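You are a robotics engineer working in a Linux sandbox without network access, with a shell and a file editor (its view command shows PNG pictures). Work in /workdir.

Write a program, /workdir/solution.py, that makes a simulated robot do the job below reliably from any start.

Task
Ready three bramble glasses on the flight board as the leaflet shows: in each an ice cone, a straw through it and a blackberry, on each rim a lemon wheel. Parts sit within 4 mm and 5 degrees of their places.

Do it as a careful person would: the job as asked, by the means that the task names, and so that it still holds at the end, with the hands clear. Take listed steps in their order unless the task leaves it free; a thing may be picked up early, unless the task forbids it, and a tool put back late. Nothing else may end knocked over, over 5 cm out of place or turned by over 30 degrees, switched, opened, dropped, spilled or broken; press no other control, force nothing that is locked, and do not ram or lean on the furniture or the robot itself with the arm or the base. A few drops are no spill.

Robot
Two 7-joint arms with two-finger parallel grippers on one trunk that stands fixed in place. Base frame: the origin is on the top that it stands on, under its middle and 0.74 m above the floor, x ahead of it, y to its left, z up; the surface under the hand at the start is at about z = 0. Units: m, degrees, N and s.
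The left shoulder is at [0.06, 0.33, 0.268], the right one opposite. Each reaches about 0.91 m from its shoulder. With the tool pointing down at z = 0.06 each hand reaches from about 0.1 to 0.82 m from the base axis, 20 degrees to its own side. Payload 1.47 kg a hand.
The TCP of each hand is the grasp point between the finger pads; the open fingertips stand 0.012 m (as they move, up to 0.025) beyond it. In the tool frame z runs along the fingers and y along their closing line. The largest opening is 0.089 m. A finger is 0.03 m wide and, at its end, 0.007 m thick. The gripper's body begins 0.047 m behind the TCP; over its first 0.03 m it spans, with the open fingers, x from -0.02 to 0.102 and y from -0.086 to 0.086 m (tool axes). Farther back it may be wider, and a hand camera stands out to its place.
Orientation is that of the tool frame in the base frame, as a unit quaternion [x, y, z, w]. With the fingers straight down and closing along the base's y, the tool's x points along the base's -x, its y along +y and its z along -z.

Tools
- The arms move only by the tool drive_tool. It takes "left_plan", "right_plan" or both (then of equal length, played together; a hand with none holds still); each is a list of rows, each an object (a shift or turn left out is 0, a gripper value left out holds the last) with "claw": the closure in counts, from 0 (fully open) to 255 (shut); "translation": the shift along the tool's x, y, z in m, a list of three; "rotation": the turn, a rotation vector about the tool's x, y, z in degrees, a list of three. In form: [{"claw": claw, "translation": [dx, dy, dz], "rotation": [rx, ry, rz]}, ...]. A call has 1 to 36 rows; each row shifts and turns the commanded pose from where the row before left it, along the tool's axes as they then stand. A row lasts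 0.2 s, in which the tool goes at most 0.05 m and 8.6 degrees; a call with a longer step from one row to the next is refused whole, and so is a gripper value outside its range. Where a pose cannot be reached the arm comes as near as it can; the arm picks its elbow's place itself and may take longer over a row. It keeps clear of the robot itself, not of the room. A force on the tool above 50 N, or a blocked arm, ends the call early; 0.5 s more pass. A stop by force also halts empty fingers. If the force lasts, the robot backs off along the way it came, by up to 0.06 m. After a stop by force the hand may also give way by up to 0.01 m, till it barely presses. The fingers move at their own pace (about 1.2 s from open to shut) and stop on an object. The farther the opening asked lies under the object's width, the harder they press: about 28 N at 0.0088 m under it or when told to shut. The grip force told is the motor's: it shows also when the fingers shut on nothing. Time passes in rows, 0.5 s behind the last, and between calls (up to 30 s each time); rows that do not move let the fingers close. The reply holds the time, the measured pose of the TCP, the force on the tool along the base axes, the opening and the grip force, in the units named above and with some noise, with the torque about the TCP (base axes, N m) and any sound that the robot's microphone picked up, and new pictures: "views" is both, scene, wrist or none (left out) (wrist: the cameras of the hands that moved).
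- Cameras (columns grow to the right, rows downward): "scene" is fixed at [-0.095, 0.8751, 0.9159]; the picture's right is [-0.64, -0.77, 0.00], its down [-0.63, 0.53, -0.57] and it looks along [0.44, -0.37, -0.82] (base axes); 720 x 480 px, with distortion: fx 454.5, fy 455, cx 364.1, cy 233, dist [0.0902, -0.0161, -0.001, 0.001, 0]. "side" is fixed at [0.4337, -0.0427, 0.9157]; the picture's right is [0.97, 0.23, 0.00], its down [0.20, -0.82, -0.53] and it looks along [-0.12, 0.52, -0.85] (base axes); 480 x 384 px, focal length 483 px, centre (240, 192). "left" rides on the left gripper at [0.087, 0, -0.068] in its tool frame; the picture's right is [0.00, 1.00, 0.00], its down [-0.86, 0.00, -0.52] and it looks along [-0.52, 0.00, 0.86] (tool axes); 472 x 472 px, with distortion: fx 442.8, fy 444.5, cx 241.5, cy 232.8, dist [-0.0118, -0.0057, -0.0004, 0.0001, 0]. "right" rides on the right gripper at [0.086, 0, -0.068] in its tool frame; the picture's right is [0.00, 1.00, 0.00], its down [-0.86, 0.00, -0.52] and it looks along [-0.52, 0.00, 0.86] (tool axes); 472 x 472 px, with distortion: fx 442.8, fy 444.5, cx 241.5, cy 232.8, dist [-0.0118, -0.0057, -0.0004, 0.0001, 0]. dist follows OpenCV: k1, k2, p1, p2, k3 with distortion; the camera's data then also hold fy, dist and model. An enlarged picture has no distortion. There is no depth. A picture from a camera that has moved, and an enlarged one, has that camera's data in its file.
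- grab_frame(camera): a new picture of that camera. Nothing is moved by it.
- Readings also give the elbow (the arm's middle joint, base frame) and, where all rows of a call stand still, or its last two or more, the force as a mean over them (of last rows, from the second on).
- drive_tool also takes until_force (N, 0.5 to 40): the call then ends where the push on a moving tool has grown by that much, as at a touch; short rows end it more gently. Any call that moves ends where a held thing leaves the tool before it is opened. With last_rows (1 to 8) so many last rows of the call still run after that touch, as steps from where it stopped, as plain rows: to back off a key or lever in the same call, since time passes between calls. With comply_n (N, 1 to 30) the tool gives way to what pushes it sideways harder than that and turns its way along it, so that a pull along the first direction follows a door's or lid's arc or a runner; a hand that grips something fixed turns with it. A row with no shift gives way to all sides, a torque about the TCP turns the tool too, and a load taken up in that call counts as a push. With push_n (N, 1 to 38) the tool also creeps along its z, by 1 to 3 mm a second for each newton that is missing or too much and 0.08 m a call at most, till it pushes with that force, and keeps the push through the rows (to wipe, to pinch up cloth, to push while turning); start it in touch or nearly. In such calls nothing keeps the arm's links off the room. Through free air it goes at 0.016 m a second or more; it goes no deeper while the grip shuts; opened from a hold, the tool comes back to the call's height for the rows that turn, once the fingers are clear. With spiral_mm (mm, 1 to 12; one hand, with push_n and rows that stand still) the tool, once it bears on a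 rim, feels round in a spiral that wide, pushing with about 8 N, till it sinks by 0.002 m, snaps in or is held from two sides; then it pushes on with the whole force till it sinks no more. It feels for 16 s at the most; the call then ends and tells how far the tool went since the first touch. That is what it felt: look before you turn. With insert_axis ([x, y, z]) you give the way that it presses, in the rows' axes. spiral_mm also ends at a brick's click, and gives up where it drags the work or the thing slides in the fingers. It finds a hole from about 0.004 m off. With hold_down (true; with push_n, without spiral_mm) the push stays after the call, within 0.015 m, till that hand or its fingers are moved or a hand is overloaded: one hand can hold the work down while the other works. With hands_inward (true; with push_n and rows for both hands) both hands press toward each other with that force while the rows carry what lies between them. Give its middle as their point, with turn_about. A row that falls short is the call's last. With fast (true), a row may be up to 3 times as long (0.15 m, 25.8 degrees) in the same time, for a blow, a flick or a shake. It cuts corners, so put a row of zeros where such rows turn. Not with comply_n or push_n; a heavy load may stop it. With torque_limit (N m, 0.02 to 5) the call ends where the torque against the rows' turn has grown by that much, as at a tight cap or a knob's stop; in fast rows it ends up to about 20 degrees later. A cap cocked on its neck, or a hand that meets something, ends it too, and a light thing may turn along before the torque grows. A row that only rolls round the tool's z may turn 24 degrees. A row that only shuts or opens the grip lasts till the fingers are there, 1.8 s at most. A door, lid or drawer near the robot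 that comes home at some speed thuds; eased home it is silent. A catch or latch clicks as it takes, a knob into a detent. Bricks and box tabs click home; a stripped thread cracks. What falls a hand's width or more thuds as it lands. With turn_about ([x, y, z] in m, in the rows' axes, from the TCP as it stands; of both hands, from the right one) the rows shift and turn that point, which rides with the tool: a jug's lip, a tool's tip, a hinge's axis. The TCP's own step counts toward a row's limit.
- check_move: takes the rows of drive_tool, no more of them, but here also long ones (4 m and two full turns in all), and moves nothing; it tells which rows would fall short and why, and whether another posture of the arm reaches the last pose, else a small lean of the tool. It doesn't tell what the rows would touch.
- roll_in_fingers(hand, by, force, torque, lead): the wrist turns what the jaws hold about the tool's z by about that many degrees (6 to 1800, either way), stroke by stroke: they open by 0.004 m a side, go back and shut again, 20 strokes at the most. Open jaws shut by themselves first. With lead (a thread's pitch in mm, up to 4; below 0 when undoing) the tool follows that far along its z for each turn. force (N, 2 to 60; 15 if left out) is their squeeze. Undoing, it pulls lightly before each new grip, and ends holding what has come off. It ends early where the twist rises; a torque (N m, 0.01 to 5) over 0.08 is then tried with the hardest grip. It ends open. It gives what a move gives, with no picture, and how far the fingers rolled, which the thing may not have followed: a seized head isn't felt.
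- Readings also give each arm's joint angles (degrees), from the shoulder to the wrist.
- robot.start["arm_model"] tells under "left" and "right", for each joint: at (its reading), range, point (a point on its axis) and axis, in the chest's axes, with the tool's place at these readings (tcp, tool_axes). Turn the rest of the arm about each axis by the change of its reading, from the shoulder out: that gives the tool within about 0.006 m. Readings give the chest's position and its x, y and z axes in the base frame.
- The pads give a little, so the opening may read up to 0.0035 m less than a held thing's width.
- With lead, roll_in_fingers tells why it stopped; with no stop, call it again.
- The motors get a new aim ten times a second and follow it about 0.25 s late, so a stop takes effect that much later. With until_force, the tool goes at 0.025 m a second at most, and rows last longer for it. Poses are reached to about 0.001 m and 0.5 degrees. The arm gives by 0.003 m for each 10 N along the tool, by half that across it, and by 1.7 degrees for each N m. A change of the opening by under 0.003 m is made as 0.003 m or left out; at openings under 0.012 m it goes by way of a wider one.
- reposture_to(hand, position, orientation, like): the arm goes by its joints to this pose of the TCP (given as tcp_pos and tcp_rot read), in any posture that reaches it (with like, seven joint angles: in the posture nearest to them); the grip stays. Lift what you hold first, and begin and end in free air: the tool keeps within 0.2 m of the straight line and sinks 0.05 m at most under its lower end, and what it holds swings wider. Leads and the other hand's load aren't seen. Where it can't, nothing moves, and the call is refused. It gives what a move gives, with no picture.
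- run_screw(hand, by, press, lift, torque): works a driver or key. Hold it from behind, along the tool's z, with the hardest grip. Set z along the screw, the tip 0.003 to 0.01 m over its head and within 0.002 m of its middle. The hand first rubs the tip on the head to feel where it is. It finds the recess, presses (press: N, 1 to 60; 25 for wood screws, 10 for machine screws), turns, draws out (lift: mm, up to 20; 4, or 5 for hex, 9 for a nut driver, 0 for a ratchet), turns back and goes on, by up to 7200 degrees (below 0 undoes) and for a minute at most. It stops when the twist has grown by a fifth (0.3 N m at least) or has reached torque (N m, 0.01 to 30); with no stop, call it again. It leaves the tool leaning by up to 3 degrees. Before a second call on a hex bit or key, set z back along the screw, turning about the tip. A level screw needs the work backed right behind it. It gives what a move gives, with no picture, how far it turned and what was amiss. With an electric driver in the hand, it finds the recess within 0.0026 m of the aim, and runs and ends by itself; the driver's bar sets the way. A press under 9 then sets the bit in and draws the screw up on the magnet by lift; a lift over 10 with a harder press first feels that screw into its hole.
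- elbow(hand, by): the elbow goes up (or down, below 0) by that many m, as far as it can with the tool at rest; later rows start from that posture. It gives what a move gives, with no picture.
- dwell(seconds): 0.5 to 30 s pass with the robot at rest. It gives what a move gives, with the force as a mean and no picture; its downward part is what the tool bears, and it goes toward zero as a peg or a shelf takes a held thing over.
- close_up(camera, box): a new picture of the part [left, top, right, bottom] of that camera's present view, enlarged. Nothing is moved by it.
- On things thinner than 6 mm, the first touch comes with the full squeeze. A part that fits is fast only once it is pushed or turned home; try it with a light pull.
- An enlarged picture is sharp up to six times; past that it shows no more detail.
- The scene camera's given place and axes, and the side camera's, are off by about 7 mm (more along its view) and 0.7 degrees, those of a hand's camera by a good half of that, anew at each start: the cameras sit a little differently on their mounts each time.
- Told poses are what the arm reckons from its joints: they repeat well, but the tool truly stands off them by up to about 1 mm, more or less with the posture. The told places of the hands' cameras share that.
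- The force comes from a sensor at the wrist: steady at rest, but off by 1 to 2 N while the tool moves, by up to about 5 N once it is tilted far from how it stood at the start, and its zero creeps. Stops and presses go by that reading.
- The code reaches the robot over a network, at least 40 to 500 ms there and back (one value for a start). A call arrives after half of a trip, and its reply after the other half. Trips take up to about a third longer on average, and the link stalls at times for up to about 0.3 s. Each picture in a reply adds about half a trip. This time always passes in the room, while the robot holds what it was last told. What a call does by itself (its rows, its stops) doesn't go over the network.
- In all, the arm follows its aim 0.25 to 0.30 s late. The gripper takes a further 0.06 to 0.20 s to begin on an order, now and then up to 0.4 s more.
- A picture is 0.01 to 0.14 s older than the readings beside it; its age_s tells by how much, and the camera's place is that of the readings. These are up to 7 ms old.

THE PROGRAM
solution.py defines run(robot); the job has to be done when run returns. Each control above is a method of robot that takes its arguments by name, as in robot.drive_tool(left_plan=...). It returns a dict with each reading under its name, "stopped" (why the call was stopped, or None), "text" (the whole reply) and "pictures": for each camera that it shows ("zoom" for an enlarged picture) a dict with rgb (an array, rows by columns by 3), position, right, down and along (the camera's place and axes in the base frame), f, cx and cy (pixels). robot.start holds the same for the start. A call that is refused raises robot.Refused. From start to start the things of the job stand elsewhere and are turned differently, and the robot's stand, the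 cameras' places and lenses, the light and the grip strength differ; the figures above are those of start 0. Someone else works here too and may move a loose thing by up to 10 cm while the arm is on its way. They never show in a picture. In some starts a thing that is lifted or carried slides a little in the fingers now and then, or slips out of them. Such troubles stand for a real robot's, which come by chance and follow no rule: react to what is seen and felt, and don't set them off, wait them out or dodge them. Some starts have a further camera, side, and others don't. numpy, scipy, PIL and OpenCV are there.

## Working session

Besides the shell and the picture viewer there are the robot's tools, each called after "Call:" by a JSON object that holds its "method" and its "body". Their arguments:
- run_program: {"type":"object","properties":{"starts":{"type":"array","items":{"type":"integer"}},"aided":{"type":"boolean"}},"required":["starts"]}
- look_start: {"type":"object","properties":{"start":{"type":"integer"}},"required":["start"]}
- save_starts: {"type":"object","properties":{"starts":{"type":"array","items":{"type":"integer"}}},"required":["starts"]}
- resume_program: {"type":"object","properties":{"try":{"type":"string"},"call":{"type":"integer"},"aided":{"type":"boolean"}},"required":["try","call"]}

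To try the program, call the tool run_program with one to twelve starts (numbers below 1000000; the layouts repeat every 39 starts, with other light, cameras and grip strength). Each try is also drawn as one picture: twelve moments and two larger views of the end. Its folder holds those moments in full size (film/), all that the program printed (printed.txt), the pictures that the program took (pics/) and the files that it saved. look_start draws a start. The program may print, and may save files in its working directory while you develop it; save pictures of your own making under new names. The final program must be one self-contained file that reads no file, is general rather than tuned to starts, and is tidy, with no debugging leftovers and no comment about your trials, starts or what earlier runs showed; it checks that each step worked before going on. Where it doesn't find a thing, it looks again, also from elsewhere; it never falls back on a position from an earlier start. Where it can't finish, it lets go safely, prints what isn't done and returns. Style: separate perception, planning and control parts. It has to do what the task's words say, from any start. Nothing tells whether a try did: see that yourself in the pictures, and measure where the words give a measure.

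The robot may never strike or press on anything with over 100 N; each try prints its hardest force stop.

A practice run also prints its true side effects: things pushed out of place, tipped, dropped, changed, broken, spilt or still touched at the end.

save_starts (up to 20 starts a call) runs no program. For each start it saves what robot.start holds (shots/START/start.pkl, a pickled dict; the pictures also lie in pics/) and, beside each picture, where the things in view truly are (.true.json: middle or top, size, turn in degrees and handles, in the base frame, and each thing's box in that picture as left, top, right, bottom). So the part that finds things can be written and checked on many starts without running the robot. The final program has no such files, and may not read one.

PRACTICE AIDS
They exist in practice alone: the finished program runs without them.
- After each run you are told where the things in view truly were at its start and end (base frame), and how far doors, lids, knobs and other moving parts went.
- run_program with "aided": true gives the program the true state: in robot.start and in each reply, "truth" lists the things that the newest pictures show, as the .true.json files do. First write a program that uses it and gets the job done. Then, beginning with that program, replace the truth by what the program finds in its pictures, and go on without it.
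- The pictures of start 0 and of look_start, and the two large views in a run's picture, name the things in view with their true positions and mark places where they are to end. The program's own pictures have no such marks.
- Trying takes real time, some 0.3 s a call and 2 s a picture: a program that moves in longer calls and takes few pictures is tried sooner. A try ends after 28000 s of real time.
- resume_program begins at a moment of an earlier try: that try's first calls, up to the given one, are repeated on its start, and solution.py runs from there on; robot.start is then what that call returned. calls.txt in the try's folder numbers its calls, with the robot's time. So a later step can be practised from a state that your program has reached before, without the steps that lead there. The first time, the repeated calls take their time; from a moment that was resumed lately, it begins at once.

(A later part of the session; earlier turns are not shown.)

```bash
cd /workdir && cat parts/50_job.py
```

```text
# ======================================================================================
# The job: getting to know the table
# ======================================================================================

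PARKED = np.radians([-75, -20, 0, 110, 0, 90, 0.0])     # the right arm, out of the left one's way
TABLE = ((-0.05, -0.55), (0.68, 1.08))                  # corners of the stretch that is searched
LEAST_BOARD_SCORE = 0.6


class Scout:
    """Looks round with the hand camera and keeps the scene up to date."""

    def __init__(self, arm):
        self.arm, self.hand, self.scene, self.room = arm, arm.hand, arm.scene, arm.scene.room

    def survey(self):
        scene, camera = self.scene, self.hand.camera
        views = self.find_wall() + self.sweep()
        learn_wood(camera, views)
        self.room.measure(views)
        scene.set_board(Part(BOARD, self.find_board(views)))
        glasses = [Part(GLASS, standing(place))
                   for score, place in search(GLASS, views, Grid(*TABLE), GLASS.stock_height, 0.005)[:3] if score > 0.3]
        round_board = self.look_round_board()
        calibrate(camera, views + round_board, [scene.board] + glasses)
        for kind in KINDS:
            guesses = find_standing(kind, views, Grid(*TABLE), self.room, [kind.stock_height])
            self.take_stock(kind, [part.pos for part in guesses])
        self.room.clutter_y = min([part.pos[1] for part in scene.stock]
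                                  + [station.seat[1] for station in scene.stations]) - 0.06
        for glass in scene.stocked(GLASS)[:1]:
            close = self.look_twice(at_height(glass.pos, GLASS_HEIGHT), 0.2)
            calibrate(camera, views + round_board + close, [scene.board] + scene.stocked(GLASS))

    def find_wall(self):
        """Looks to the left, farther and farther, till the table is seen to end."""
        centres, radii = arm_balls(self.hand.side, self.hand.posture[None], hand_balls(self.hand.opening))
        self.room.wall_y = max(self.room.wall_y, (centres[0, :, 1] + radii).max() + 0.015)
        views = []
        for _ in range(4):
            before = self.room.wall_y
            views.append(self.arm.look_at((0.3, min(before + 0.12, 0.9), 0), (0.55, 0.6), (0.55, 0.7)))
            learn_wood(self.hand.camera, views)
            self.room.measure(views)
            if self.room.wall_y < before + 0.03:
                break
        return views

    def spots(self, pitch):
        """Places all over the stretch of table where the job's things may be, in the order of a sweep."""
        xs = np.linspace(0.18, 0.42, round(0.24 / pitch) + 1)
        ys = self.room.wall_y - 0.16 - np.arange(0, 0.73, pitch)
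        return [np.array([x, y, 0.0]) for row, y in enumerate(ys) for x in xs[::(-1) ** row]]

    def sweep(self, distance=0.48):
        views = []
        for spot in self.spots(0.24):
            with suppress(Setback):
                views.append(self.arm.look_at(spot, (distance, distance + 0.06)))
        return views

    def find_board(self, views):
        for distance in (0.42, 0.54, None):
            score, pose = search_board(views, Grid(*TABLE, 0.004)) if views else (0, None)
            if score > LEAST_BOARD_SCORE:
                return pose
            if distance:
                views = self.sweep(distance)
        raise Missing(BOARD)

    def find_board_again(self):
        board = self.scene.board
        views = self.look_twice(board.pos, 0.5)
        found = self.find_board(views)
        found = standing(found.pos, board.pose.yaw + wrap(found.yaw - board.pose.yaw, np.pi))
        views += self.look_twice(found.pos, 0.4)
        self.scene.move_board(fit_standing(Part(BOARD, found), views, 0.005).pose)

    def look_round_board(self):
        """Views of the board from several sides and heights."""
        middle = (self.scene.board.pos + self.scene.stations[-1].seat) / 2
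        outward, views = bearing(middle - SHOULDER[self.hand.side]), []
        for turn, height, lean in ((-110, 0.22, 0), (0, 0.22, 0), (110, 0.22, 0), (45, 0.14, -20), (-45, 0.3, -20)):
            stands = [Stand(tool_axes(outward + np.radians(turn + off), np.radians(lean)), [middle + (height + up) * UP],
                            cost=abs(off) / 30 + 10 * up) for off in (0, -20, 20, -40, 40) for up in (0, 0.05, 0.1)]
            with suppress(Setback):
                self.arm.go_to_best(stands)
                views.append(self.hand.view())
        return views

    def look_twice(self, spot, distance, slants=(0.3, 0.15, 0.5), sides=(None, None)):
        """Views of the spot from two sides, or as many as the arm can get."""
        views = []
        for side in sides:
            with suppress(Setback):
                views.append(self.arm.look_at(spot, distance * np.array([1, 1.2, 1.45]), slants, side, *views))
        return views

    def take_stock(self, kind, guesses):
        """Finds the parts of this kind that are not on the board, looking at the guessed places first."""
        scene, found, visited = self.scene, [], []
        wanted = len(scene.stations) - len(scene.placed(kind))
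        for spot in guesses + self.spots(0.18):
            if len(found) >= wanted:
                break
            if any(level_distance(spot, other) < APART[kind] for other in visited + [part.pos for part in found]):
                continue
            visited.append(spot)
            views = self.look_twice(at_height(spot, kind.stock_height), 0.33)
            grid = Grid(spot[:2] - 0.2, spot[:2] + 0.2)
            for part in find_standing(kind, views, grid, self.room, [kind.stock_height]) if views else []:
                if all(level_distance(part.pos, other.pos) > APART[kind] for other in found + scene.placed(kind)):
                    fit = fit_resting(part, views, 0.001)
                    if fit.confirms(kind):
                        found.append(Part(kind, fit.pose))
        scene.stock = [part for part in scene.stock if part.kind is not kind] + found[:wanted]

    def inspect(self, station, kinds):
        """Measures these parts of the station from two sides, and from farther off if one does not show.

        Heights are counted from the glass's rim. Returns the parts that were not seen."""
        scene, glass = self.scene, station.parts[GLASS]
        unseen = [station.parts[kind] for kind in kinds]
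        side = scene.yaw + kinds[-1].bearing
        sides = (side - 1.1, side + 1.1) if kinds[-1].offset else (None, None)
        for distance, slants in ((0.22, (0.45, 0.3, 0.6)), (0.28, (0.3, 0.15, 0.7))):
            views = self.look_twice(at_height(station.seat, 0.11), distance, slants, sides)

            def measured(fit_of, part):
                return fit_of(part, [view.among(scene.hiding(part)) for view in views], 0.003)

            board = measured(fit_standing, scene.board) if GLASS in kinds else None
            if board and board.confirms(BOARD):
                scene.move_board(board.pose)
            rim = measured(fit_freely, glass)
            if not rim.confirms(GLASS):
                continue
            level = 0.0 if glass in unseen else GLASS.final_height - rim.pose.pos[2]
            glass.pose = rim.pose.shifted(level * UP)
            for part in list(unseen):
                fit = rim if part is glass else measured(fit_freely, part)
                if fit.confirms(part.kind):
                    part.pose = fit.pose.shifted(level * UP)
                    unseen.remove(part)
            if not unseen:
                break
        return unseen


# ======================================================================================
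# The job: taking a part and putting it in its place
# ======================================================================================

class Handler:
    """Takes parts up and puts them down, looking and feeling at each stage."""

    def __init__(self, arm):
        self.arm, self.hand, self.scene = arm, arm.hand, arm.scene
        self.load = None        # the held part
        self.held = None        # its pose in the tool frame
        self.origin = None      # its pose before it was taken

    @staticmethod
    def receivers(kind, station):
        """What the fingers may come close to when they work on a part of this kind at the station."""
        return [station.parts.get(GLASS), station.base(kind)]

    def hover(self, tool, height):
        self.hand.settle_at(tool.pos + height * UP, tool.rot)

    def sight(self, part, spread, view):
        """Measures where a resting part stands; tells whether the view has shown it."""
        others = self.scene.hiding(part) + ([self.load] if self.load else [])
        fit = fit_standing(part, [view.among(others)], spread)
        if fit.refutes(part.kind):
            raise Missing(part.kind)
        if fit.confirms(part.kind):
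            if part is self.scene.board:
                self.scene.move_board(fit.pose)
            part.pose = fit.pose
        return fit.confirms(part.kind)

    def sight_load(self, view):
        """Measures how the held part sits in the fingers now."""
        load = self.load
        load.pose = view.tool @ self.held
        fit = fit_held(load, view.among(self.scene.hiding(load)))
        if fit.confirms(load.kind):
            load.pose, self.held = fit.pose, view.tool.inverse() @ fit.pose

    def close(self, grip):
        """Closes the fingers; tells whether they hold something of the right width."""
        hand = self.hand
        if grip.asks:
            hand.close_on(grip.asks, grip.squeeze)
        else:
            hand.close_gently(*grip.holds, grip.squeeze)
        return grip.holds[0] < hand.opening < grip.holds[1] + 0.001 and hand.squeeze > grip.squeeze / 2

    def take(self, part, station):
        hand, kind, grip = self.hand, part.kind, GRIPS[part.kind]
        hand.set_opening(grip.wide)
        place_space = self.arm.space([part] + self.receivers(kind, station))
        pick_space = place_space if station.parts.get(kind) is part else self.arm.space([part])
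        grasp = self.arm.travel(plan_pick(part, self.scene.places(kind, station), pick_space, place_space, hand.posture)).note
        seen = False
        for rise in grip.rises:
            self.hover(part.pose @ grasp, rise)
            seen |= self.sight(part, 0.0015 if seen else 0.003, hand.view())
        if not seen:
            raise Missing(kind)
        tool = part.pose @ grasp
        self.hover(tool, grip.rises[-1])
        if (hand.feel_toward(tool.pos, 3) and hand.pos[2] > tool.pos[2] + 0.004) or not self.close(grip):
            raise Missing(kind)
        fit = fit_gripped(part, hand.view().among(self.scene.hiding(part)))
        self.scene.forget(part)
        self.load, self.origin = part, part.pose
        self.held = hand.pose.inverse() @ (fit.pose if fit.confirms(kind) else part.pose)
        hand.move(hand.pos + grip.rises[0] * UP, speed=0.1)
        self.sight_load(hand.view())

    def put(self, station):
        hand, part = self.hand, self.load
        kind, grip = part.kind, GRIPS[part.kind]
        stands = place_stands(kind, self.scene.places(kind, station), self.held.inverse())
        chosen = self.arm.go_to_best(stands, grip.loose, self.receivers(kind, station), part).note

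        def place():
            return min(self.scene.places(kind, station), key=lambda pose: np.linalg.norm(pose.rot - chosen.rot))

        def goal():
            return release_pose(kind, place(), self.held.inverse())

        for trial in (0, 0.0015, -0.0015):
            view = hand.view()
            self.sight_load(view)
            self.sight(station.base(kind), 0.0025, view)
            self.hover(goal(), grip.descents[-1])
            view = hand.view()
            self.sight_load(view)
            if kind is not GLASS:
                self.sight(station.base(kind), 0.001, view)
            if self.lower(goal().shifted(trial * grip_axes(view.tool)[0])):
                part.pose, station.parts[kind] = place(), part
                self.let_go(grip.loose, 0.07)
                return
            hand.move(at_height(hand.pos, goal().pos[2] + grip.descents[0]), speed=0.1)
        raise Setback(f"a {kind.name} does not go into its place")

    def lower(self, tool):
        """Lowers the load from just over its place till it rests; tells whether it has gone all the way."""
        hand, kind = self.hand, self.load.kind
        self.hover(tool, GRIPS[kind].descents[-1])
        if kind is GLASS:
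            return self.seat_glass(tool)
        if kind is BERRY:
            hand.feel_toward(tool.pos, 3, 0.015)
            return hand.pos[2] < tool.pos[2] + 0.004
        if not hand.feel_toward(tool.pos - 0.006 * UP, 3, 0.015) and kind is CONE:
            return False
        if kind is CONE and hand.pos[2] < tool.pos[2] + 0.006:
            hand.settle_at(at_height(tool.pos, hand.pos[2] + 0.0003), tool.rot, 0.02)
        return hand.pos[2] < tool.pos[2] + 0.006

    def seat_glass(self, tool):
        """A carried glass hangs a little askew, so its foot may land on the seat's edge, or in the seat but off centre."""
        hand, aim = self.hand, tool.pos
        for _ in range(5):
            if not hand.feel_toward(aim - 0.006 * UP, 3, 0.015):
                return False
            if hand.pos[2] < aim[2] + 0.003:
                break
            aim = aim - 0.0018 * hand.bearing_side(hand.pos[2] - BOARD_TOP)
            hand.move(at_height(aim, hand.pos[2]), speed=0.02)
        else:
            return False
        place = tool @ self.held
        hand.set_opening(GRIPS[GLASS].loose)
        fit = fit_gripped(Part(GLASS, place.shifted(aim - tool.pos)), hand.view())
        error = fit.pose.pos - place.pos
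        if fit.confirms(GLASS) and np.linalg.norm(error) > 0.0007 and self.close(GRIPS[GLASS]):
            along = grip_axes(hand.pose)[0]
            aim = at_height(tool.pos + along * ((hand.pos - error - tool.pos) @ along), hand.pos[2])
            hand.move_through([(hand.pos + 0.002 * UP, tool.rot), (aim + 0.002 * UP, tool.rot)], 0.02)
            hand.feel_toward(aim - 0.003 * UP, 3, 0.015)
        return True

    def let_go(self, opening, rise):
        self.hand.set_opening(opening)
        self.load = None
        self.hand.move(self.hand.pos + rise * UP, speed=0.1)

    def put_back(self):
        hand, part, grip = self.hand, self.load, GRIPS[self.load.kind]
        part.pose = hand.pose @ self.held
        tool = self.origin @ self.held.inverse()
        self.arm.go_to_best([Stand(tool.rot, [tool.pos + grip.rises[0] * UP, tool.pos])], grip.wide, load=part)
        self.sight_load(hand.view())
        tool = self.origin @ self.held.inverse()
        self.hover(tool, grip.rises[0])
        hand.feel_toward(tool.pos - 0.003 * UP, 3)
        part.pose = self.origin
        self.scene.stock.append(part)
        self.let_go(grip.wide, grip.rises[0])

    def ease_cone(self, station, sink):
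        """Shifts the cone away from the berry that rides on its flank, so that the berry sinks by about this much."""
        hand, cone, berry = self.hand, station.parts[CONE], station.parts[BERRY]
        hand.set_opening(CONE_TIP.wide)
        stand = self.arm.go_to_best(cone_tip_stands(cone, berry), without=[cone, berry, station.parts[GLASS]])
        before = cone.pos
        with suppress(Missing):
            self.sight(cone, 0.001, hand.view())
        tool = Pose(stand.path[-1] + cone.pos - before, stand.rot)
        self.hover(tool, CONE_TIP.rises[-1])
        if not hand.feel_toward(tool.pos, 3) and self.close(CONE_TIP):
            shift = sink / WEDGE_RATIO * heading(bearing(cone.pos - berry.pos))
            hand.move(hand.pos + shift, speed=0.002)
            for part in (cone, station.parts.get(STRAW)):
                if part:
                    part.pose = part.pose.shifted(shift)
            berry.pose = berry.pose.shifted(-sink * UP)
        self.let_go(CONE_TIP.loose, CONE_TIP.rises[0])


# ======================================================================================
# The job: its steps, their checks, and what is done after a setback
# ======================================================================================

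CLOSE_ENOUGH = {GLASS: 0.0045, CONE: 0.0013, STRAW: 0.0035, WHEEL: 0.003, BERRY: 0.002}


class Job:
    ATTEMPTS = 6

    def __init__(self, robot):
        rig, self.scene = Rig(robot), Scene()
        self.hand, spare = Hand(rig, "left"), Hand(rig, "right")
        self.arm, self.spare_arm = Arm(self.hand, spare, self.scene), Arm(spare, self.hand, self.scene)
        self.scout, self.handler = Scout(self.arm), Handler(self.arm)

    def run(self):
        self.spare_arm.travel([Stand(None, [], posture=PARKED)])
        self.scout.survey()
        self.scene.direction = min((0.0, np.pi), key=self.effort)
        for kind in KINDS:
            for station in self.scene.stations:
                if station.base(kind) and (kind is not BERRY or CONE in station.parts):
                    self.install(kind, station)
        self.hand.set_opening(FULL_OPENING)
        self.arm.look_at(self.scene.board.pos + 0.1 * UP, (0.42, 0.48))

    def effort(self, direction):
        """How hard the garnish would be to place with the leaflet's long axis in this direction."""
        scene = self.scene
        total, yaw = 0.0, scene.board.pose.yaw + direction
        for kind in (WHEEL, BERRY):
            for station in scene.stations:
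                part = self.nearest(kind, station)
                if part is None:
                    continue
                built = [Part(k, final_poses(k, s.seat, yaw)[0]).posts() for s in scene.stations
                         for k in KINDS[:KINDS.index(kind)] if (k, s) != (GLASS, station)]
                others = [p.posts() for p in scene.stocked(WHEEL) + scene.stocked(BERRY) if p is not part]
                space = replace(self.arm.space(), posts=np.vstack(built + others))
                options = plan_pick(part, final_poses(kind, station.seat, yaw), space, space, self.hand.posture)
                total += options[0].cost if options else 30
        return total

    def nearest(self, kind, station):
        return min(self.scene.stocked(kind), key=lambda part: level_distance(part.pos, station.seat), default=None)

    def install(self, kind, station):
        """Works at one step till it is seen to be done, or till the attempts are used up."""
        setback = None
        for _ in range(self.ATTEMPTS):
            try:
                if setback:
                    self.recover(kind, setback)
                setback = None
                if self.attempt(kind, station):
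                    return
            except Setback as latest:
                setback = latest
        if setback:
            with suppress(Setback):
                self.recover(kind, setback)

    def attempt(self, kind, station):
        """Brings a part, or corrects the one that is there; tells whether nothing more is to be done about it."""
        part = station.parts.get(kind) or self.nearest(kind, station)
        if part is None:
            return True
        if kind is BERRY and kind in station.parts:
            self.handler.ease_cone(station, 0.8 * self.scene.misfit(part, station)[0][2])
        else:
            self.handler.take(part, station)
            self.handler.put(station)
        if self.scout.inspect(station, [kind]):
            self.scene.forget(part)
            raise Missing(kind)
        shift, angle = self.scene.misfit(part, station)
        if kind is BERRY:
            return shift[2] < CLOSE_ENOUGH[kind]
        if kind is CONE:
            return level_distance(shift, (0, 0)) < CLOSE_ENOUGH[kind] and abs(shift[2]) < TOLERANCE
        return np.linalg.norm(shift) < CLOSE_ENOUGH[kind] and angle < 1.4 * ANGLE_TOLERANCE

    def recover(self, kind, setback):
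        """Empties the hand and finds again what has gone astray."""
        handler, last_seen = self.handler, self.hand.pos
        if handler.load and not isinstance(setback, Dropped):
            handler.put_back()
        else:
            handler.let_go(GRIPS[kind].wide, 0.03)
        if isinstance(setback, Missing) and setback.kind is BOARD:
            self.scout.find_board_again()
        elif isinstance(setback, Dropped) or (isinstance(setback, Missing) and setback.kind is kind):
            self.scout.take_stock(kind, [last_seen] + [part.pos for part in self.scene.stocked(kind)])


def run(robot):
    Job(robot).run()
```

```bash
cd /workdir && cat dev/debug.py dev/build.py dev/ed.py dev/l.sh dev/data.py dev/tberry.py dev/tshow.py; ls runs | tail -20
```

```text
import pickle, sys, time, traceback
np.set_printoptions(precision=1,suppress=True,linewidth=200)
LOG=open('log.txt','w'); REC=[]; G={'n':0,'truth':[],'clock':0}
NAMES={'serving glass':GLASS,'ice cone':CONE,'purple straw':STRAW,'lemon wheel':WHEEL,'garnish blackberry':BERRY,'flight board':BOARD}
def say(*a): print('%4d'%G['n'],*a,file=LOG,flush=True)
def mm(v): return np.round(np.asarray(v,float)*1000,1)
def caller(k=2):
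    f=sys._getframe(k); out=[]
    while f and len(out)<3:
        if f.f_code.co_name not in ('measured','sight','go_to_best','wrapped','<lambda>','<listcomp>','<genexpr>','traced'): out.append(f.f_code.co_name)
        f=f.f_back
    return out
_call=Rig.call
def call(self,control,**a):
    try: r=_call(self,control,**a)
    except Refusal as e: say('   refusal',control,str(e)[:90],caller()); raise
    except Dropped: G['n']+=1; say('   DROPPED',control,self.reply['stopped'][:40],mm(self.reply['left_tcp_pos'])); raise
    G['n']+=1; G['clock']=r.get('clock',G['clock'])
    if 'truth' in r and control=='grab_frame': G['truth']=r['truth']
    heard=[l for l in r['text'].split('\n') if 'heard' in l]
    if heard or (r['stopped'] and 'asked' not in r['stopped'] and 'it sank' not in r['stopped']): say('   !!',control,r['stopped'],heard,mm(self.reply['left_tcp_pos']))
    if control=='check_move' and 'fall short' in r['text']: say('   short:',r['text'][:160].replace('\n',' '))
    return r
Rig.call=call
_view=Hand.view
def view(self):
    v=_view(self); v.truth=G['truth']; v.index=len(REC)
    REC.append(dict(n=G['n'],tag='/'.join(caller()),truth=v.truth,tool=(v.tool.pos,v.tool.rot),opening=v.opening,cam={k:x for k,x in self.rig.reply['pictures'][self.side].items() if k!='rgb'},q=self.posture,mount=self.camera.mount,wood=self.camera.wood,fits=[]))
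    return v
Hand.view=view
def err(kind,pose,truth):
    c=[t for t in truth if NAMES.get(t['name']) is kind]
    if not c: return ''
    t=min(c,key=lambda t:np.linalg.norm(t['centre']-pose.pos))
    return 'ERR %s tilt %d'%(mm(pose.pos-t['centre']),t['tilt'])+(' yaw %.0f'%np.degrees(wrap(pose.yaw-np.radians(t['yaw']),np.pi)) if kind in(WHEEL,BERRY,BOARD) else '')
def trace_fit(name):
    f=globals()[name]
    def traced(part,views,*a,**k):
        fit=f(part,views,*a,**k); who=caller()[0]; V=views if isinstance(views,list) else [views]
        if who not in ('fit_resting','calibrate','find_standing','find_lying') and V:
            REC[V[-1].index]['fits'].append((name,part.kind.name,(part.pose.pos,part.pose.rot),(fit.pose.pos,fit.pose.rot),fit.quality))
            say('  v%d %s %s %s q %.2f sh %.2f%s moved %s tilt %.1f'%(V[-1].index,who,name[4:],part.kind.name,fit.quality,fit.shown,'' if fit.confirms(part.kind) else ' UNCONFIRMED',mm(fit.pose.pos-part.pos),np.degrees(fit.pose.tilt)),err(part.kind,fit.pose,V[-1].truth))
        return fit
    globals()[name]=traced
for name in [n for n in list(globals()) if n.startswith('fit_') and n!='fit_outline']: trace_fit(name)
def trace(cls,name,after=None,before=None):
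    if not hasattr(cls,name): return
    f=getattr(cls,name)
    def wrapped(self,*a,**k):
        if before: say(*before(self,*a,**k))
        try: r=f(self,*a,**k)
        except Setback as e: say('  SETBACK in',name,type(e).__name__,e); raise
        if after: say(*after(self,r,*a,**k))
        return r
    setattr(cls,name,wrapped)
trace(Job,'install',before=lambda s,k,st:('==',k.name,st.index,'t=%d'%G['clock']))
for name in ('take','put','put_back'): trace(Handler,name)
trace(Handler,'ease_cone',before=lambda s,st,sink:('  ease %.1f'%(sink*1000),))
trace(Scout,'inspect',after=lambda s,r,st,kinds:('  MISFIT',*['%s %s %.0f'%(k.name,mm(s.scene.misfit(st.parts[k],st)[0]),np.degrees(s.scene.misfit(st.parts[k],st)[1])) for k in kinds],'UNSEEN '+str([p.kind.name for p in r]) if r else ''))
trace(Scout,'find_board_again',after=lambda s,r:('board again',mm(s.scene.board.pos)))
def lost(s,r,k,*a,**kw):
    T={}
    for r in REC[-6:]:
        for t in r['truth']:
            if NAMES.get(t['name']) is k: T[tuple(t['centre'])]=t
    return ('TRUE',k.name,['%s %d'%(mm(t['centre']).round().astype(int),t['tilt']) for t in T.values()])
trace(Job,'recover',after=lost)
trace(Job,'effort',after=lambda s,r,d:('effort %.1f %.1f'%(d,r),))
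trace(Scout,'take_stock',after=lambda s,r,k,*a,**kw:('stock',k.name,[mm(p.pos).round().tolist() for p in s.scene.stocked(k)]))
trace(Scout,'survey',after=lambda s,r:('room %.2f %.2f %.2f'%(s.room.wall_y,s.room.back_x,s.room.clutter_y),'mount',mm(s.hand.camera.mount)))
trace(Hand,'close_on',after=lambda s,r,*a:('  closed %.1f mm %.1f N lean %.0f'%(s.opening*1000,s.squeeze,np.degrees(np.arcsin(-s.rot[2,0]))),))
trace(Hand,'close_gently',after=lambda s,r,*a:('  closed %.1f mm %.1f N lean %.0f t=%d'%(s.opening*1000,s.squeeze,np.degrees(np.arcsin(-s.rot[2,0])),G['clock']),))
trace(Hand,'bearing_side',after=lambda s,r,*a:('  side',(r*100).round(),'toolx',(s.rot[:,0]*100).round()))
trace(Hand,'move',after=lambda s,r,*a,**k:('   moved',mm(s.pos),s.reading('wrist_force'),mm(s.reading('moment'))) if caller(3)[0]=='bearing_side' else ('',))
trace(Hand,'feel_toward',after=lambda s,r,p,*a,**k:('  feel',r,mm(s.pos-p),s.reading('wrist_force'),'lean %.0f'%np.degrees(np.arcsin(-s.rot[2,0]))))
trace(Arm,'travel',after=lambda s,r,*a,**k:('  travel cost %.1f'%r.cost,caller(3)[0]) if r.cost>3 else ('',))
_say=say
def say(*a):
    if a!=('',): _say(*a)
_init=Job.__init__
def init(self,robot): _init(self,robot); G['job']=self
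Job.__init__=init
_run=run
def run(robot):
    try: _run(robot)
    except Exception: say(traceback.format_exc()); print(traceback.format_exc()[-600:])
    finally:
        j=G['job']; pickle.dump(REC,open('rec.pkl','wb')); say('end t=%d cpu %d'%(G['clock'],time.process_time()))
        if j.scene.board: pickle.dump(dict(board=(j.scene.board.pos,j.scene.board.pose.yaw),direction=j.scene.direction),open('end.pkl','wb'))
        T={}
        for r in REC[-4:]:
            for t in r['truth']: T[t['name'],tuple(t['centre'])]=t
        b=[t for t in T.values() if t['name']=='flight board']
        if b:
            b=b[0]; yaw=np.radians(b['yaw']); yaw+=np.pi*(np.cos(yaw-j.scene.board.pose.yaw-j.scene.direction)<0)
            for kind in KINDS:
                out=[]
                for i in (-1,0,1):
                    f=final_poses(kind,b['centre']+i*SEAT_PITCH*heading(yaw),yaw)[0]; c=[t for t in T.values() if NAMES.get(t['name']) is kind]
                    t=min(c,key=lambda t:np.linalg.norm(t['centre']-f.pos),default=None)
                    out.append('none' if t is None else '%s %d'%(mm(t['centre']-f.pos).round().astype(int),t['tilt'])+('/%.0f'%np.degrees(wrap(np.radians(t['yaw'])-f.yaw,np.pi)) if kind in(WHEEL,BERRY) else ''))
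                say('FINAL',kind.name.ljust(12),*out)
import glob,sys
src=''.join(open(f).read() for f in sorted(glob.glob('/workdir/parts/*.py')))
open('/workdir/dev/sol.py','w').write(src)
extra=''.join('\n'+open(f).read() for f in sys.argv[1:])
open('/workdir/solution.py','w').write(src.rstrip('\n')+'\n'+extra)
def sub(path,a,b,n=1):
    path='/workdir/'+path; s=open(path).read(); assert s.count(a)>=1,(path,a); open(path,'w').write(s.replace(a,b,n))
def between(path,a,b,new):
    path='/workdir/'+path; s=open(path).read(); i=s.index(a); j=s.index(b,i+1) if b else len(s); open(path,'w').write(s[:i]+new+s[j:])
#!/bin/bash
# notable events only
for d in "$@"; do for r in /workdir/runs/$d*; do echo "## $(basename $r)"; python3 - $r/log.txt <<'P'
import sys,re
out=''; cur=''; ev=[]
def flush():
    global out,ev
    if ev: out+='\n'+cur+' '+' '.join(ev[:7])+(' ...%d more'%(len(ev)-7) if len(ev)>7 else '')
    ev=[]
worst={}; last=''
for l in open(sys.argv[1]):
    n,l=l[:5].strip(),re.sub(r'\s+',' ',l[5:].strip()).replace('[ ','[').replace(' ]',']')
    if l.startswith('=='): flush(); cur=n+' '+re.sub(r' t=.*','',l[3:])+':'; mis=0
    elif l.startswith('FINAL'):
        flush()
        v=[[float(x) for x in m.split()] for m in re.findall(r'\[([^\]]*)\]',l)]
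        bad=len(v)<3 or any(sum(x*x for x in a)**.5>3.2 for a in v) or ('berry' not in l and any(abs(int(x))>4 for m in re.findall(r'\] (\d+)/?(-?\d+)?',l) for x in m if x))
        if bad: out+='\n'+l
    elif l.startswith('end'): flush(); out+='\n'+l
    elif l.startswith('MISFIT'):
        mis+=1
        if mis>1 and 'berry' not in l or mis>2 or 'UNSEEN' in l: ev.append('redo'+re.sub(r'MISFIT [a-z ]+','',l))
    elif re.match(r'SETBACK in (take|put|put_back|ease|recover|inspect)|!!|DROP|.*Error|UNDONE|board again|TRUE',l):
        if l!=last or True: ev.append('<'+n+' '+l.replace('SETBACK in ','').replace('Setback ','').replace('Missing ','').replace(' was not found',' n/f')[:110 if l.startswith('TRUE') else 60]+'>')
        last=l
flush()
print(out.strip('\n'))
P
done; done
import sys,glob,pickle; sys.path.insert(0,'/workdir/dev')
import numpy as np, cv2
from PIL import Image
import os
if os.path.exists("/workdir/pics/m1.png"): os.remove("/workdir/pics/m1.png")
def load(run):
    R=pickle.load(open(f'/workdir/runs/{run}/rec.pkl','rb'))
    fs=[f for f in sorted(glob.glob(f'/workdir/runs/{run}/pics/*_left.png'),key=lambda f:int(f.split('/')[-1].split('_')[0])) if not f.endswith('/000_left.png')]
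    for r,f in zip(R,fs): r['file']=f
    return [r for r in R if 'file' in r]
def rgb(r): return np.array(Image.open(r['file']).convert('RGB'))
def montage(ims,cols,size,name):
    rows=(len(ims)+cols-1)//cols; M=Image.new('RGB',(size[0]*cols,size[1]*rows))
    for i,im in enumerate(ims): M.paste(Image.fromarray(im).resize(size,Image.LANCZOS),(i%cols*size[0],i//cols*size[1]))
    M.save('/workdir/pics/'+name)
from sol import *
np.set_printoptions(precision=2,suppress=True,linewidth=170)
NAMES={'serving glass':GLASS,'ice cone':CONE,'purple straw':STRAW,'lemon wheel':WHEEL,'garnish blackberry':BERRY}
RUNS=['014_start1','016_start35','016_start2','016_start4','016_start7','025_start6','025_start12','025_start22','025_start42']
def view(r,cam):
    v=View(cam,{**r['cam'],'rgb':rgb(r)},Pose(*r['tool']),r['opening']); v.rec=r; return v
def truths(views,kind):
    out=[]
    for v in views:
        for t in v.rec['truth']:
            if (NAMES.get(t['name']) is kind or t['name']==kind) and not any(level_distance(t['centre'],o['centre'])<.005 for o in out): out.append(t)
    return out
def crop(v,p,half,size=120):
    c=v.project(np.array(p)); h=half/v.pixel_size(np.array(p)); k=size/(2*h)
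    return cv2.warpAffine(v.rgb*np.where(v.seen>0,1,.5)[...,None].astype(np.float32),np.array([[k,0,size/2-k*c[0]],[0,k,size/2-k*c[1]]]),(size,size),flags=cv2.INTER_CUBIC).clip(0,255).astype(np.uint8)
def overlay(fit,v,half,size=240):
    im=crop(v,fit.pose.pos if not fit.matches else fit.pose.apply(np.concatenate([t.points for t,_,_ in fit.matches]).mean(0)),half,size)
    p=fit.pose.pos if not fit.matches else fit.pose.apply(np.concatenate([t.points for t,_,_ in fit.matches]).mean(0))
    c=v.project(p); k=size/(2*half/v.pixel_size(p))
    for t,px,w in fit.matches:
        if t.view is v:
            for a in (v.project(fit.pose.apply(t.points))-c)*k+size/2:
                if 0<=a[0]<size-1 and 0<=a[1]<size-1: im[int(round(a[1])),int(round(a[0]))]=(0,255,0); im[int(round(a[1])),min(int(round(a[0]))+1,size-1)]=(0,255,0)
    return im
import sys,glob,pickle,numpy as np
np.set_printoptions(precision=0,suppress=True,linewidth=170)
def near(T,name,p,lim=.06):
    c=[t for t in T if t['name']==name and np.hypot(*(np.array(t['centre'])-p)[:2])<lim]
    return min(c,key=lambda t:np.linalg.norm(np.array(t['centre'])-p)) if c else None
for pre in sys.argv[1:]:
  for d in sorted(glob.glob('/workdir/runs/%s*'%pre)):
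    try: R=pickle.load(open(d+'/rec.pkl','rb')); E=pickle.load(open(d+'/end.pkl','rb'))
    except Exception: continue
    a=E['board'][1]+E['direction']+np.radians(241.5); F=np.array([[np.cos(a),np.sin(a),0],[-np.sin(a),np.cos(a),0],[0,0,1]])
    for i,r in enumerate(R[:-2]):
        if r['tag'].startswith('put/') and any(f[1]=='blackberry' for f in r['fits']) and 'inspect' in R[i+1]['tag']:
            p,rot=r['tool']; b=near(r['truth'],'garnish blackberry',p); g=near(r['truth']+R[i-1]['truth']+R[i+1]['truth'],'serving glass',p,.05); c=near(r['truth']+R[i-1]['truth'],'ice cone',p,.05)
            if not(b and g and c): continue
            g0=np.array(g['centre'])*[1,1,0]
            rel=lambda t:' '.join('%3.0f'%x for x in (F@(np.array(t['centre'])-g0)*1000-([27,0,85] if 'berry' in t['name'] else [0,0,76]))[:3 if 'berry' in t['name'] else 2]) if t else '?'
            s='%s z.rad %3.0f cam %+.0f held %s cone %s'%(d[14:],np.degrees(np.arcsin(-(F@rot[:,2])[0])),np.sign((F@rot[:,0])[0]),rel(b),rel(c))
            j=i+1
            while j<len(R) and ('inspect' in R[j]['tag'] or 'ease' in R[j]['tag']):
                if 'inspect' in R[j]['tag'] and (j+1==len(R) or 'inspect' not in R[j+1]['tag']):
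                    T=R[j]['truth']+R[j-1]['truth']; b2=near(T,'garnish blackberry',g0+[0,0,.085],.045)
                    s+=' | %s t%s c %s'%(rel(b2),b2 and b2['tilt'],rel(near(T,'ice cone',g0,.03)))
                j+=1
            print(s)
from data import *
K={k.name:k for k in KINDS+(BOARD,)}
# usage: kind fitname tag half count runs...
kn,fn,tag,half,count=sys.argv[1:6]; ims=[]
for run in sys.argv[6:]:
    R=load(run); cam=Camera(); cam.wood=R[-1]['wood']; cam.mount=R[-1]['mount']; n=0
    for i,r in enumerate(R):
        for name,k,a,b,q in r['fits']:
            if kn in k and name=='fit_'+fn and r['tag'].startswith(tag) and n<int(count):
                v=view(r,cam); p=Part(K[k],Pose(*a)); n+=1
                f={'held':lambda:fit_held(p,v),'gripped':lambda:fit_gripped(p,v),'standing':lambda:fit_standing(p,[v],.002),'freely':lambda:fit_freely(p,[v],.002)}[fn]()
                im=overlay(f,v,float(half),200); cv2.putText(im,'%d q%.2f'%(i,f.quality),(2,14),0,.5,(255,0,0),1); ims.append(im)
montage(ims,6,(200,200),'m1.png')
034_start3
035_start1
036_start2
037_start2
038_start1
038_start2
038_start5
038_start8
039_start1
039_start8
040_start10
040_start11
040_start13
040_start14
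040_start15
040_start9
041_start10
042_start10
043_start10
044_start10
```

View /workdir/start0/pics/000_side.png

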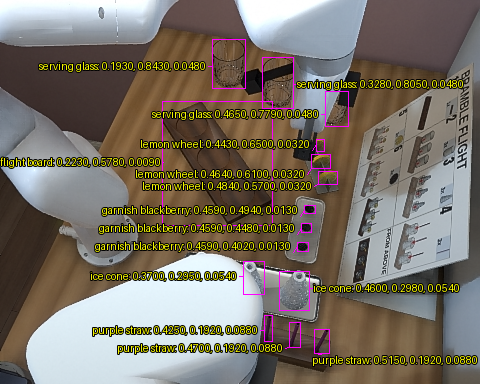

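```bash
cd /workdir && bash dev/l.sh 040 | cut -c1-420; python3 dev/tberry.py 040 039 038; ls runs/040_start10 runs/040_start10/film | head -40; ls pics | head -30
```

```text
## 040_start10
end t=981 cpu 69
FINAL blackberry [-6 -6 2] 26/-9 [0 1 -1] 26/-4 [0 1 0] 24/-3
## 040_start11
269 ice cone -1: redo[0.7 -1.5 -0.6] 0 redo[0.2 -0.7 -0.7] 0
705 blackberry 0: redo[0.3 2.4 1.9] 45
814 blackberry -1: redo[0.2 0.4 3.1] 30 redo[-0.6 0.1 -1.1] 30
end t=1395 cpu 72
FINAL ice cone [0 -3 0] 0 [0 -4 0] 0 [2 -1 0] 0
## 040_start13
156 glass -1: <167 take a glass n/f> <173 TRUE glass ['[207 159 59] 0', '[239 57 59] 0', '[380 415 48] 0', '[316 414 48] 0']>
254 ice cone 0: redo[0.9 0.2 -0.6] 0
455 straw -1: redo[-0.1 -1.2 -0.5] 0
753 blackberry 0: <803 put a glass n/f> <813 TRUE blackberry ['[234 160 80] 25', '[412 -33 13] 0', '[406 -79 13] 0', '[413 -33 13] 0', '[412 -33 104] 0', '> <855 put a glass n/f> <865 TRUE blackberry ['[234 160 80] 25', '[413 -29 13] 0', '[406 -79 13] 0', '[413 -29 103] 0', '[270 51 182] 45', > <935 put a glass n/f> <945 TRUE blackberry ['[234 160 80] 25', '[413 -25 13] 0', '[406 -79 13] 0', '[414 -25 13] 0', '[414 -
1131 blackberry -1: <1161 put a glass n/f> <1171 TRUE blackberry ['[234 160 80] 25', '[414 -7 13] 0', '[406 -79 13] 0', '[407 -79 103] 0', '[300 -56 183] 60', > <1213 put a glass n/f> <1223 TRUE blackberry ['[234 160 80] 25', '[414 -7 13] 0', '[406 -75 13] 0', '[407 -75 13] 0', '[407 -75 104] 0', '[> <1259 put a glass n/f> <1269 TRUE blackberry ['[234 160 80] 25', '[414 -7 13] 0', '[405 -73 13] 0', '[406 -73 13] 0', 
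end t=1855 cpu 82
FINAL straw [2 -2 0] 0 [2 2 0] 0 [3 -2 0] 0
FINAL blackberry [0 -6 17] 27/-8 [-32 110 -5] 25/14 [2 5 -5] 25/14
## 040_start14
185 ice cone 1: redo[1. -0. 0.1] 0
264 ice cone 0: redo[0.7 -0.6 0.2] 0
467 straw -1: <478 take a straw n/f> <516 TRUE straw ['[255 135 106] 0', '[263 25 106] 0', '[412 -362 88] 0']>
647 blackberry 1: redo[0.3 2. -6.3] 45
749 blackberry 0: <804 put a glass n/f> <814 TRUE blackberry ['[278 126 82] 45', '[413 -46 13] 0', '[419 -92 13] 0', '[413 -46 104] 0', '[287 14 181] 45', > <858 put a glass n/f> <868 TRUE blackberry ['[278 126 82] 45', '[415 -49 13] 0', '[419 -92 13] 0', '[414 -50 13] 0', '[414 -50 103] 0', '> <898 put a glass n/f> <908 TRUE blackberry ['[278 126 82] 45', '[416 -52 13] 0', '[419 -92 13] 0', '[416 -52 103] 0', '[288 
1047 blackberry -1: <1077 put a glass n/f> <1086 TRUE blackberry ['[278 126 82] 45', '[417 -64 13] 0', '[420 -92 13] 0', '[417 -64 104] 0', '[296 -98 179] 30',>
end t=1617 cpu 77
FINAL ice cone [-1 -1 0] 0 [2 0 0] 0 [3 5 0] 0
FINAL straw [-9 111 0] 0 [1 1 0] 0 [3 4 0] 0
FINAL lemon wheel [-2 -3 0] 3/-0 [0 1 0] 3/-0 [1 2 0] 3/1
FINAL blackberry [-3 -5 0] 27/-7 [-9 112 -3] 45/8 [1 2 -3] 45/8
## 040_start15
68 glass 1: <80 take a glass n/f> <94 TRUE glass ['[118 153 48] 0', '[290 327 48] 0', '[467 372 48] 0']>
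290 ice cone -1: redo[0.1 -0.7 -0.6] 0
770 blackberry -1: <807 put a glass n/f> <817 TRUE blackberry ['[324 163 85] 54', '[307 48 87] 29', '[410 -56 13] 0', '[409 -56 103] 0', '[298 -58 185] 60',>
end t=1346 cpu 73
FINAL blackberry [1 -1 -5] 25/-2 [-2 -3 2] 29/-8 [3 3 0] 54/1
## 040_start9
110 glass 0: <128 DROPPED drive_tool stopped in row 5 (left hand): the held t > <128 take Dropped the part has slipped out of the fingers> <139 TRUE glass ['[176 129 59] 0', '[375 328 48] 0', '[511 439 48] 0', '[375 329 48] 0']>
229 ice cone 1: redo[1.2 -0.5 -0.] 0
308 ice cone 0: redo[-0.2 0.1 0.3] 0
467 straw 0: redo[-5.6 -2.1 -2.9] 2 <589 DROPPED drive_tool stopped in row 4 (left hand): the held t > <589 put Dropped the part has slipped out of the fingers> <632 TRUE straw ['[175 129 106] 0', '[211 13 104] 11', '[488 -355 88] 0']>
end t=1346 cpu 80
FINAL ice cone [1 -2 0] 0 [6 0 0] 0 [0 0 0] 0
FINAL straw [1 -1 0] 0 [-4 -15 -2] 11 [-45 87 -2] 11
FINAL blackberry [1 -2 0] 26/-2 [3 -1 -19] 28/-0 [2 -2 -3] 46/-2
040_start10 z.rad  45 cam +1 held   4  -0  49 cone   3  -0 |   1   1   5 t18 c   1  -0 |  -0  -1   0 t23 c   1  -0
040_start10 z.rad  45 cam +1 held   4  -0  50 cone   2   1 |  -0   1   9 t19 c   2   1 |  -1   1  -1 t26 c   1   1
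040_start10 z.rad  -0 cam +1 held   5  -1  39 cone   1   1 |   0  -5   2 t26 c   1   1 |   0  -5   2 t26 c   1   1
040_start11 z.rad  45 cam +1 held   6  -0  48 cone   1  -0 |   1  -2   5 t37 c   1  -0 |  -0  -2   1 t37 c   0  -1
040_start11 z.rad  46 cam +1 held   4   0  50 cone   3  -1 |  -0   5   9 t38 c   3  -1 |  -1   3   4 t38 c   2  -1 |  -0   2   2 t38 c   1  -3
040_start11 z.rad  30 cam +1 held   3  -0  48 cone   3  -1 |   1   1   9 t27 c   2   0 |  -0   0   4 t31 c   0  -1 |  -0   0   4 t32 c   0  -1 |  -0   0  -1 t38 c  -0  -1
040_start13 z.rad  45 cam +1 held   6   0  50 cone   3   1 |   0   2  11 t32 c   2   0 |  -1   6  -5 t25 c   0  -1
040_start13 z.rad  30 cam +1 held   7  -1  48 cone   4   1 |   1  -4  17 t27 c   4   1
040_start14 z.rad  45 cam +1 held  -0  -1  48 cone   2  -0 |  -1  -0   9 t23 c   2  -0 |  -1  -0   2 t34 c   1   3 |  -0   1  -3 t45 c   0   4
040_start14 z.rad  30 cam -1 held  -1   1  49 cone   1  -1 |   0  -2   5 t24 c   1   0 |  -1  -3   0 t27 c   1   1
040_start15 z.rad  30 cam +1 held   7   0  49 cone   4   0 |   1   1  14 t36 c   4   0 |  -0   4   0 t54 c   1  -2
040_start15 z.rad  45 cam +1 held   5   0  49 cone   2   0 |   0  -4   9 t38 c   2   1 |   0  -4   2 t29 c   0   0
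040_start15 z.rad  30 cam +1 held   4   1  48 cone   3  -1 |  -0  -2  15 t8 c   3  -1 |   1  -2  -5 t25 c  -0  -1
040_start9 z.rad -45 cam -1 held  -1   0  50 cone   1   0 |   1   1   0 t26 c   1   1
040_start9 z.rad  -0 cam +1 held   7   0  39 cone  -4  -0 |  -1   1 -19 t28 c  -4  -0
040_start9 z.rad  30 cam +1 held   4  -1  49 cone   1   0 |   0   0   4 t36 c   1   0 |  -1   2  -3 t46 c  -0   1
039_start1 z.rad  15 cam -1 held   2   2  42 cone   2   0 |   1   3   5 t25 c   2   0 |   0   4   1 t30 c   1  -0
039_start1 z.rad  31 cam -1 held   2  -1  43 cone   1  -1 |   0   1   4 t27 c   1  -1 |   0   1   0 t28 c  -0  -1
039_start8 z.rad  -0 cam +1 held  -2   2  39 cone   1  -0 |   0   1   1 t18 c   0   0
runs/040_start10:
calls.txt
end.pkl
film
film.png
log.txt
pics
printed.txt
rec.pkl
solution.py

runs/040_start10/film:
00_0s.png
01_36s.png
02_80s.png
03_110s.png
04_169s.png
05_240s.png
06_331s.png
07_456s.png
08_634s.png
09_742s.png
10_868s.png
11_982s.png
a.png
cl.png
leaf2.png
leaf_m.png
m2.png
pt1.txt
pt2.txt
sv.png
```

View /workdir/pics/leaf2.png

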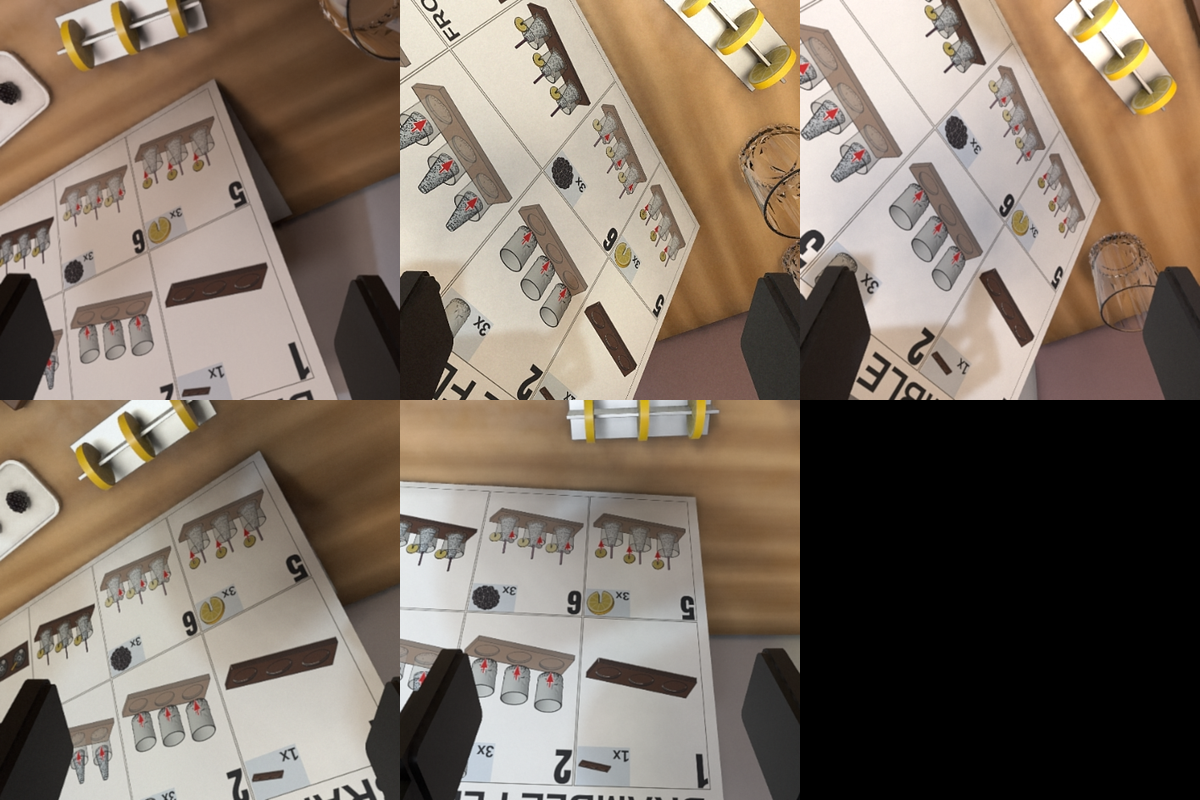

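View /workdir/runs/040_start10/film.png

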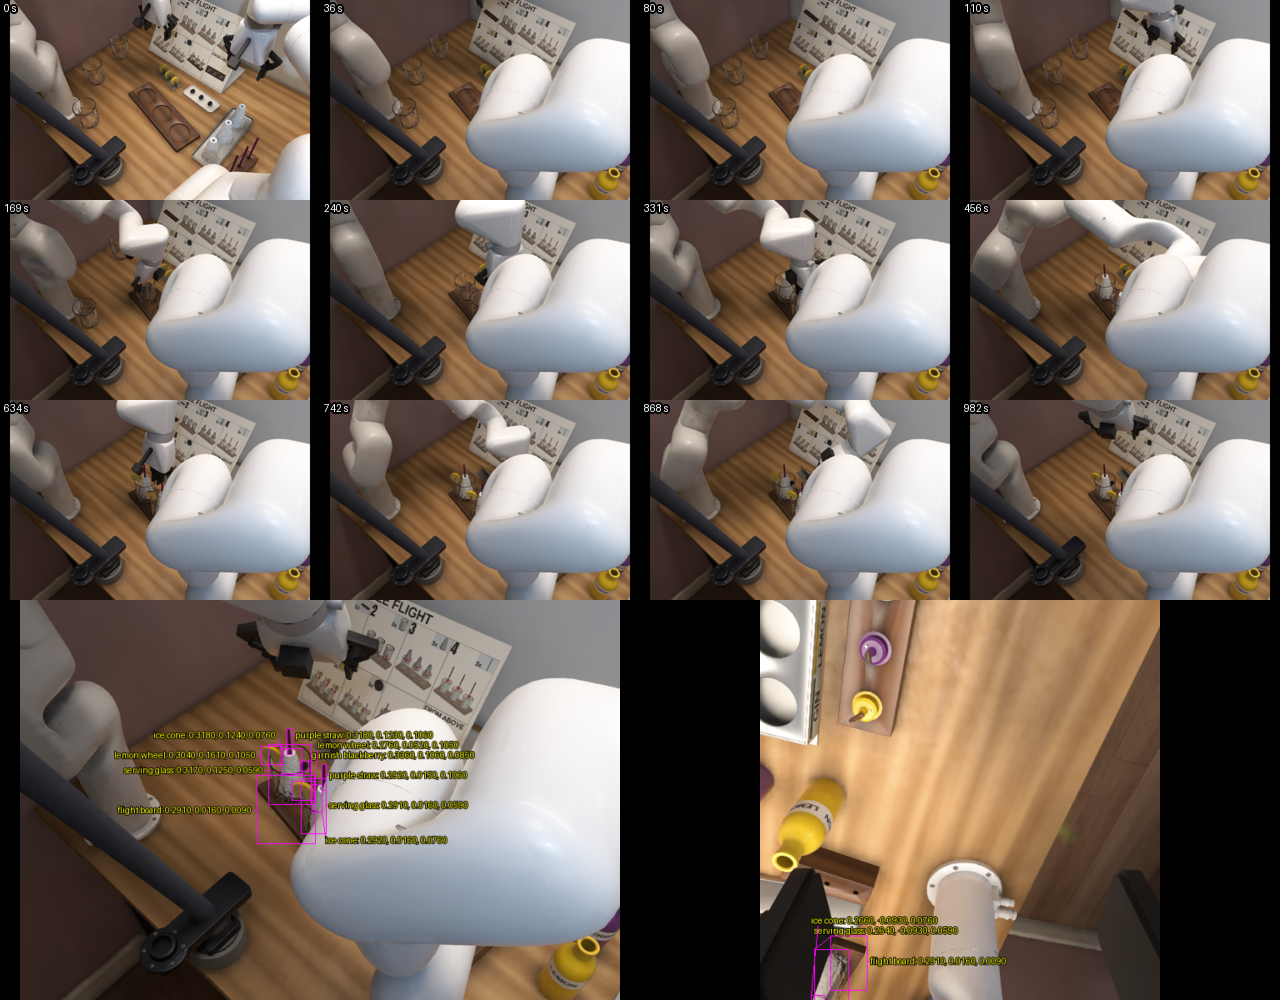

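```bash
cd /workdir && for f in runs/*/calls.txt; do grep -H -i "left the tool" $f | cut -c1-200; done | head -30; echo; grep -H "DROPPED" runs/*/log.txt | cut -c1-170; head -5 runs/040_start9/calls.txt | cut -c1-200; grep -l -i "left the tool" runs/*/printed.txt runs/*/log.txt
```

```text
runs/026_start1/log.txt: 157    DROPPED drive_tool stopped in row 7 (left hand): the held t [487.2 689.9 183.8]
runs/026_start1/log.txt:1062    DROPPED drive_tool stopped in row 1 (left hand): the held t [388.8 345.3  39.5]
runs/026_start2/log.txt: 647    DROPPED drive_tool stopped in row 1 (left hand): the held t [ 462.2 -116.    40.3]
runs/040_start9/log.txt: 128    DROPPED drive_tool stopped in row 5 (left hand): the held t [374.6 326.5 153.6]
runs/040_start9/log.txt: 589    DROPPED drive_tool stopped in row 4 (left hand): the held t [218.1  20.2 175.2]
1 2.3 s reposture_to
2 4.8 s reposture_to
3 6.9 s reposture_to
4 7.2 s grab_frame
5 12.7 s reposture_to
runs/010_start0/printed.txt
runs/011_start0/printed.txt
runs/012_start0/log.txt
runs/016_start2/log.txt
runs/016_start4/log.txt
runs/025_start42/log.txt
runs/025_start6/log.txt
```

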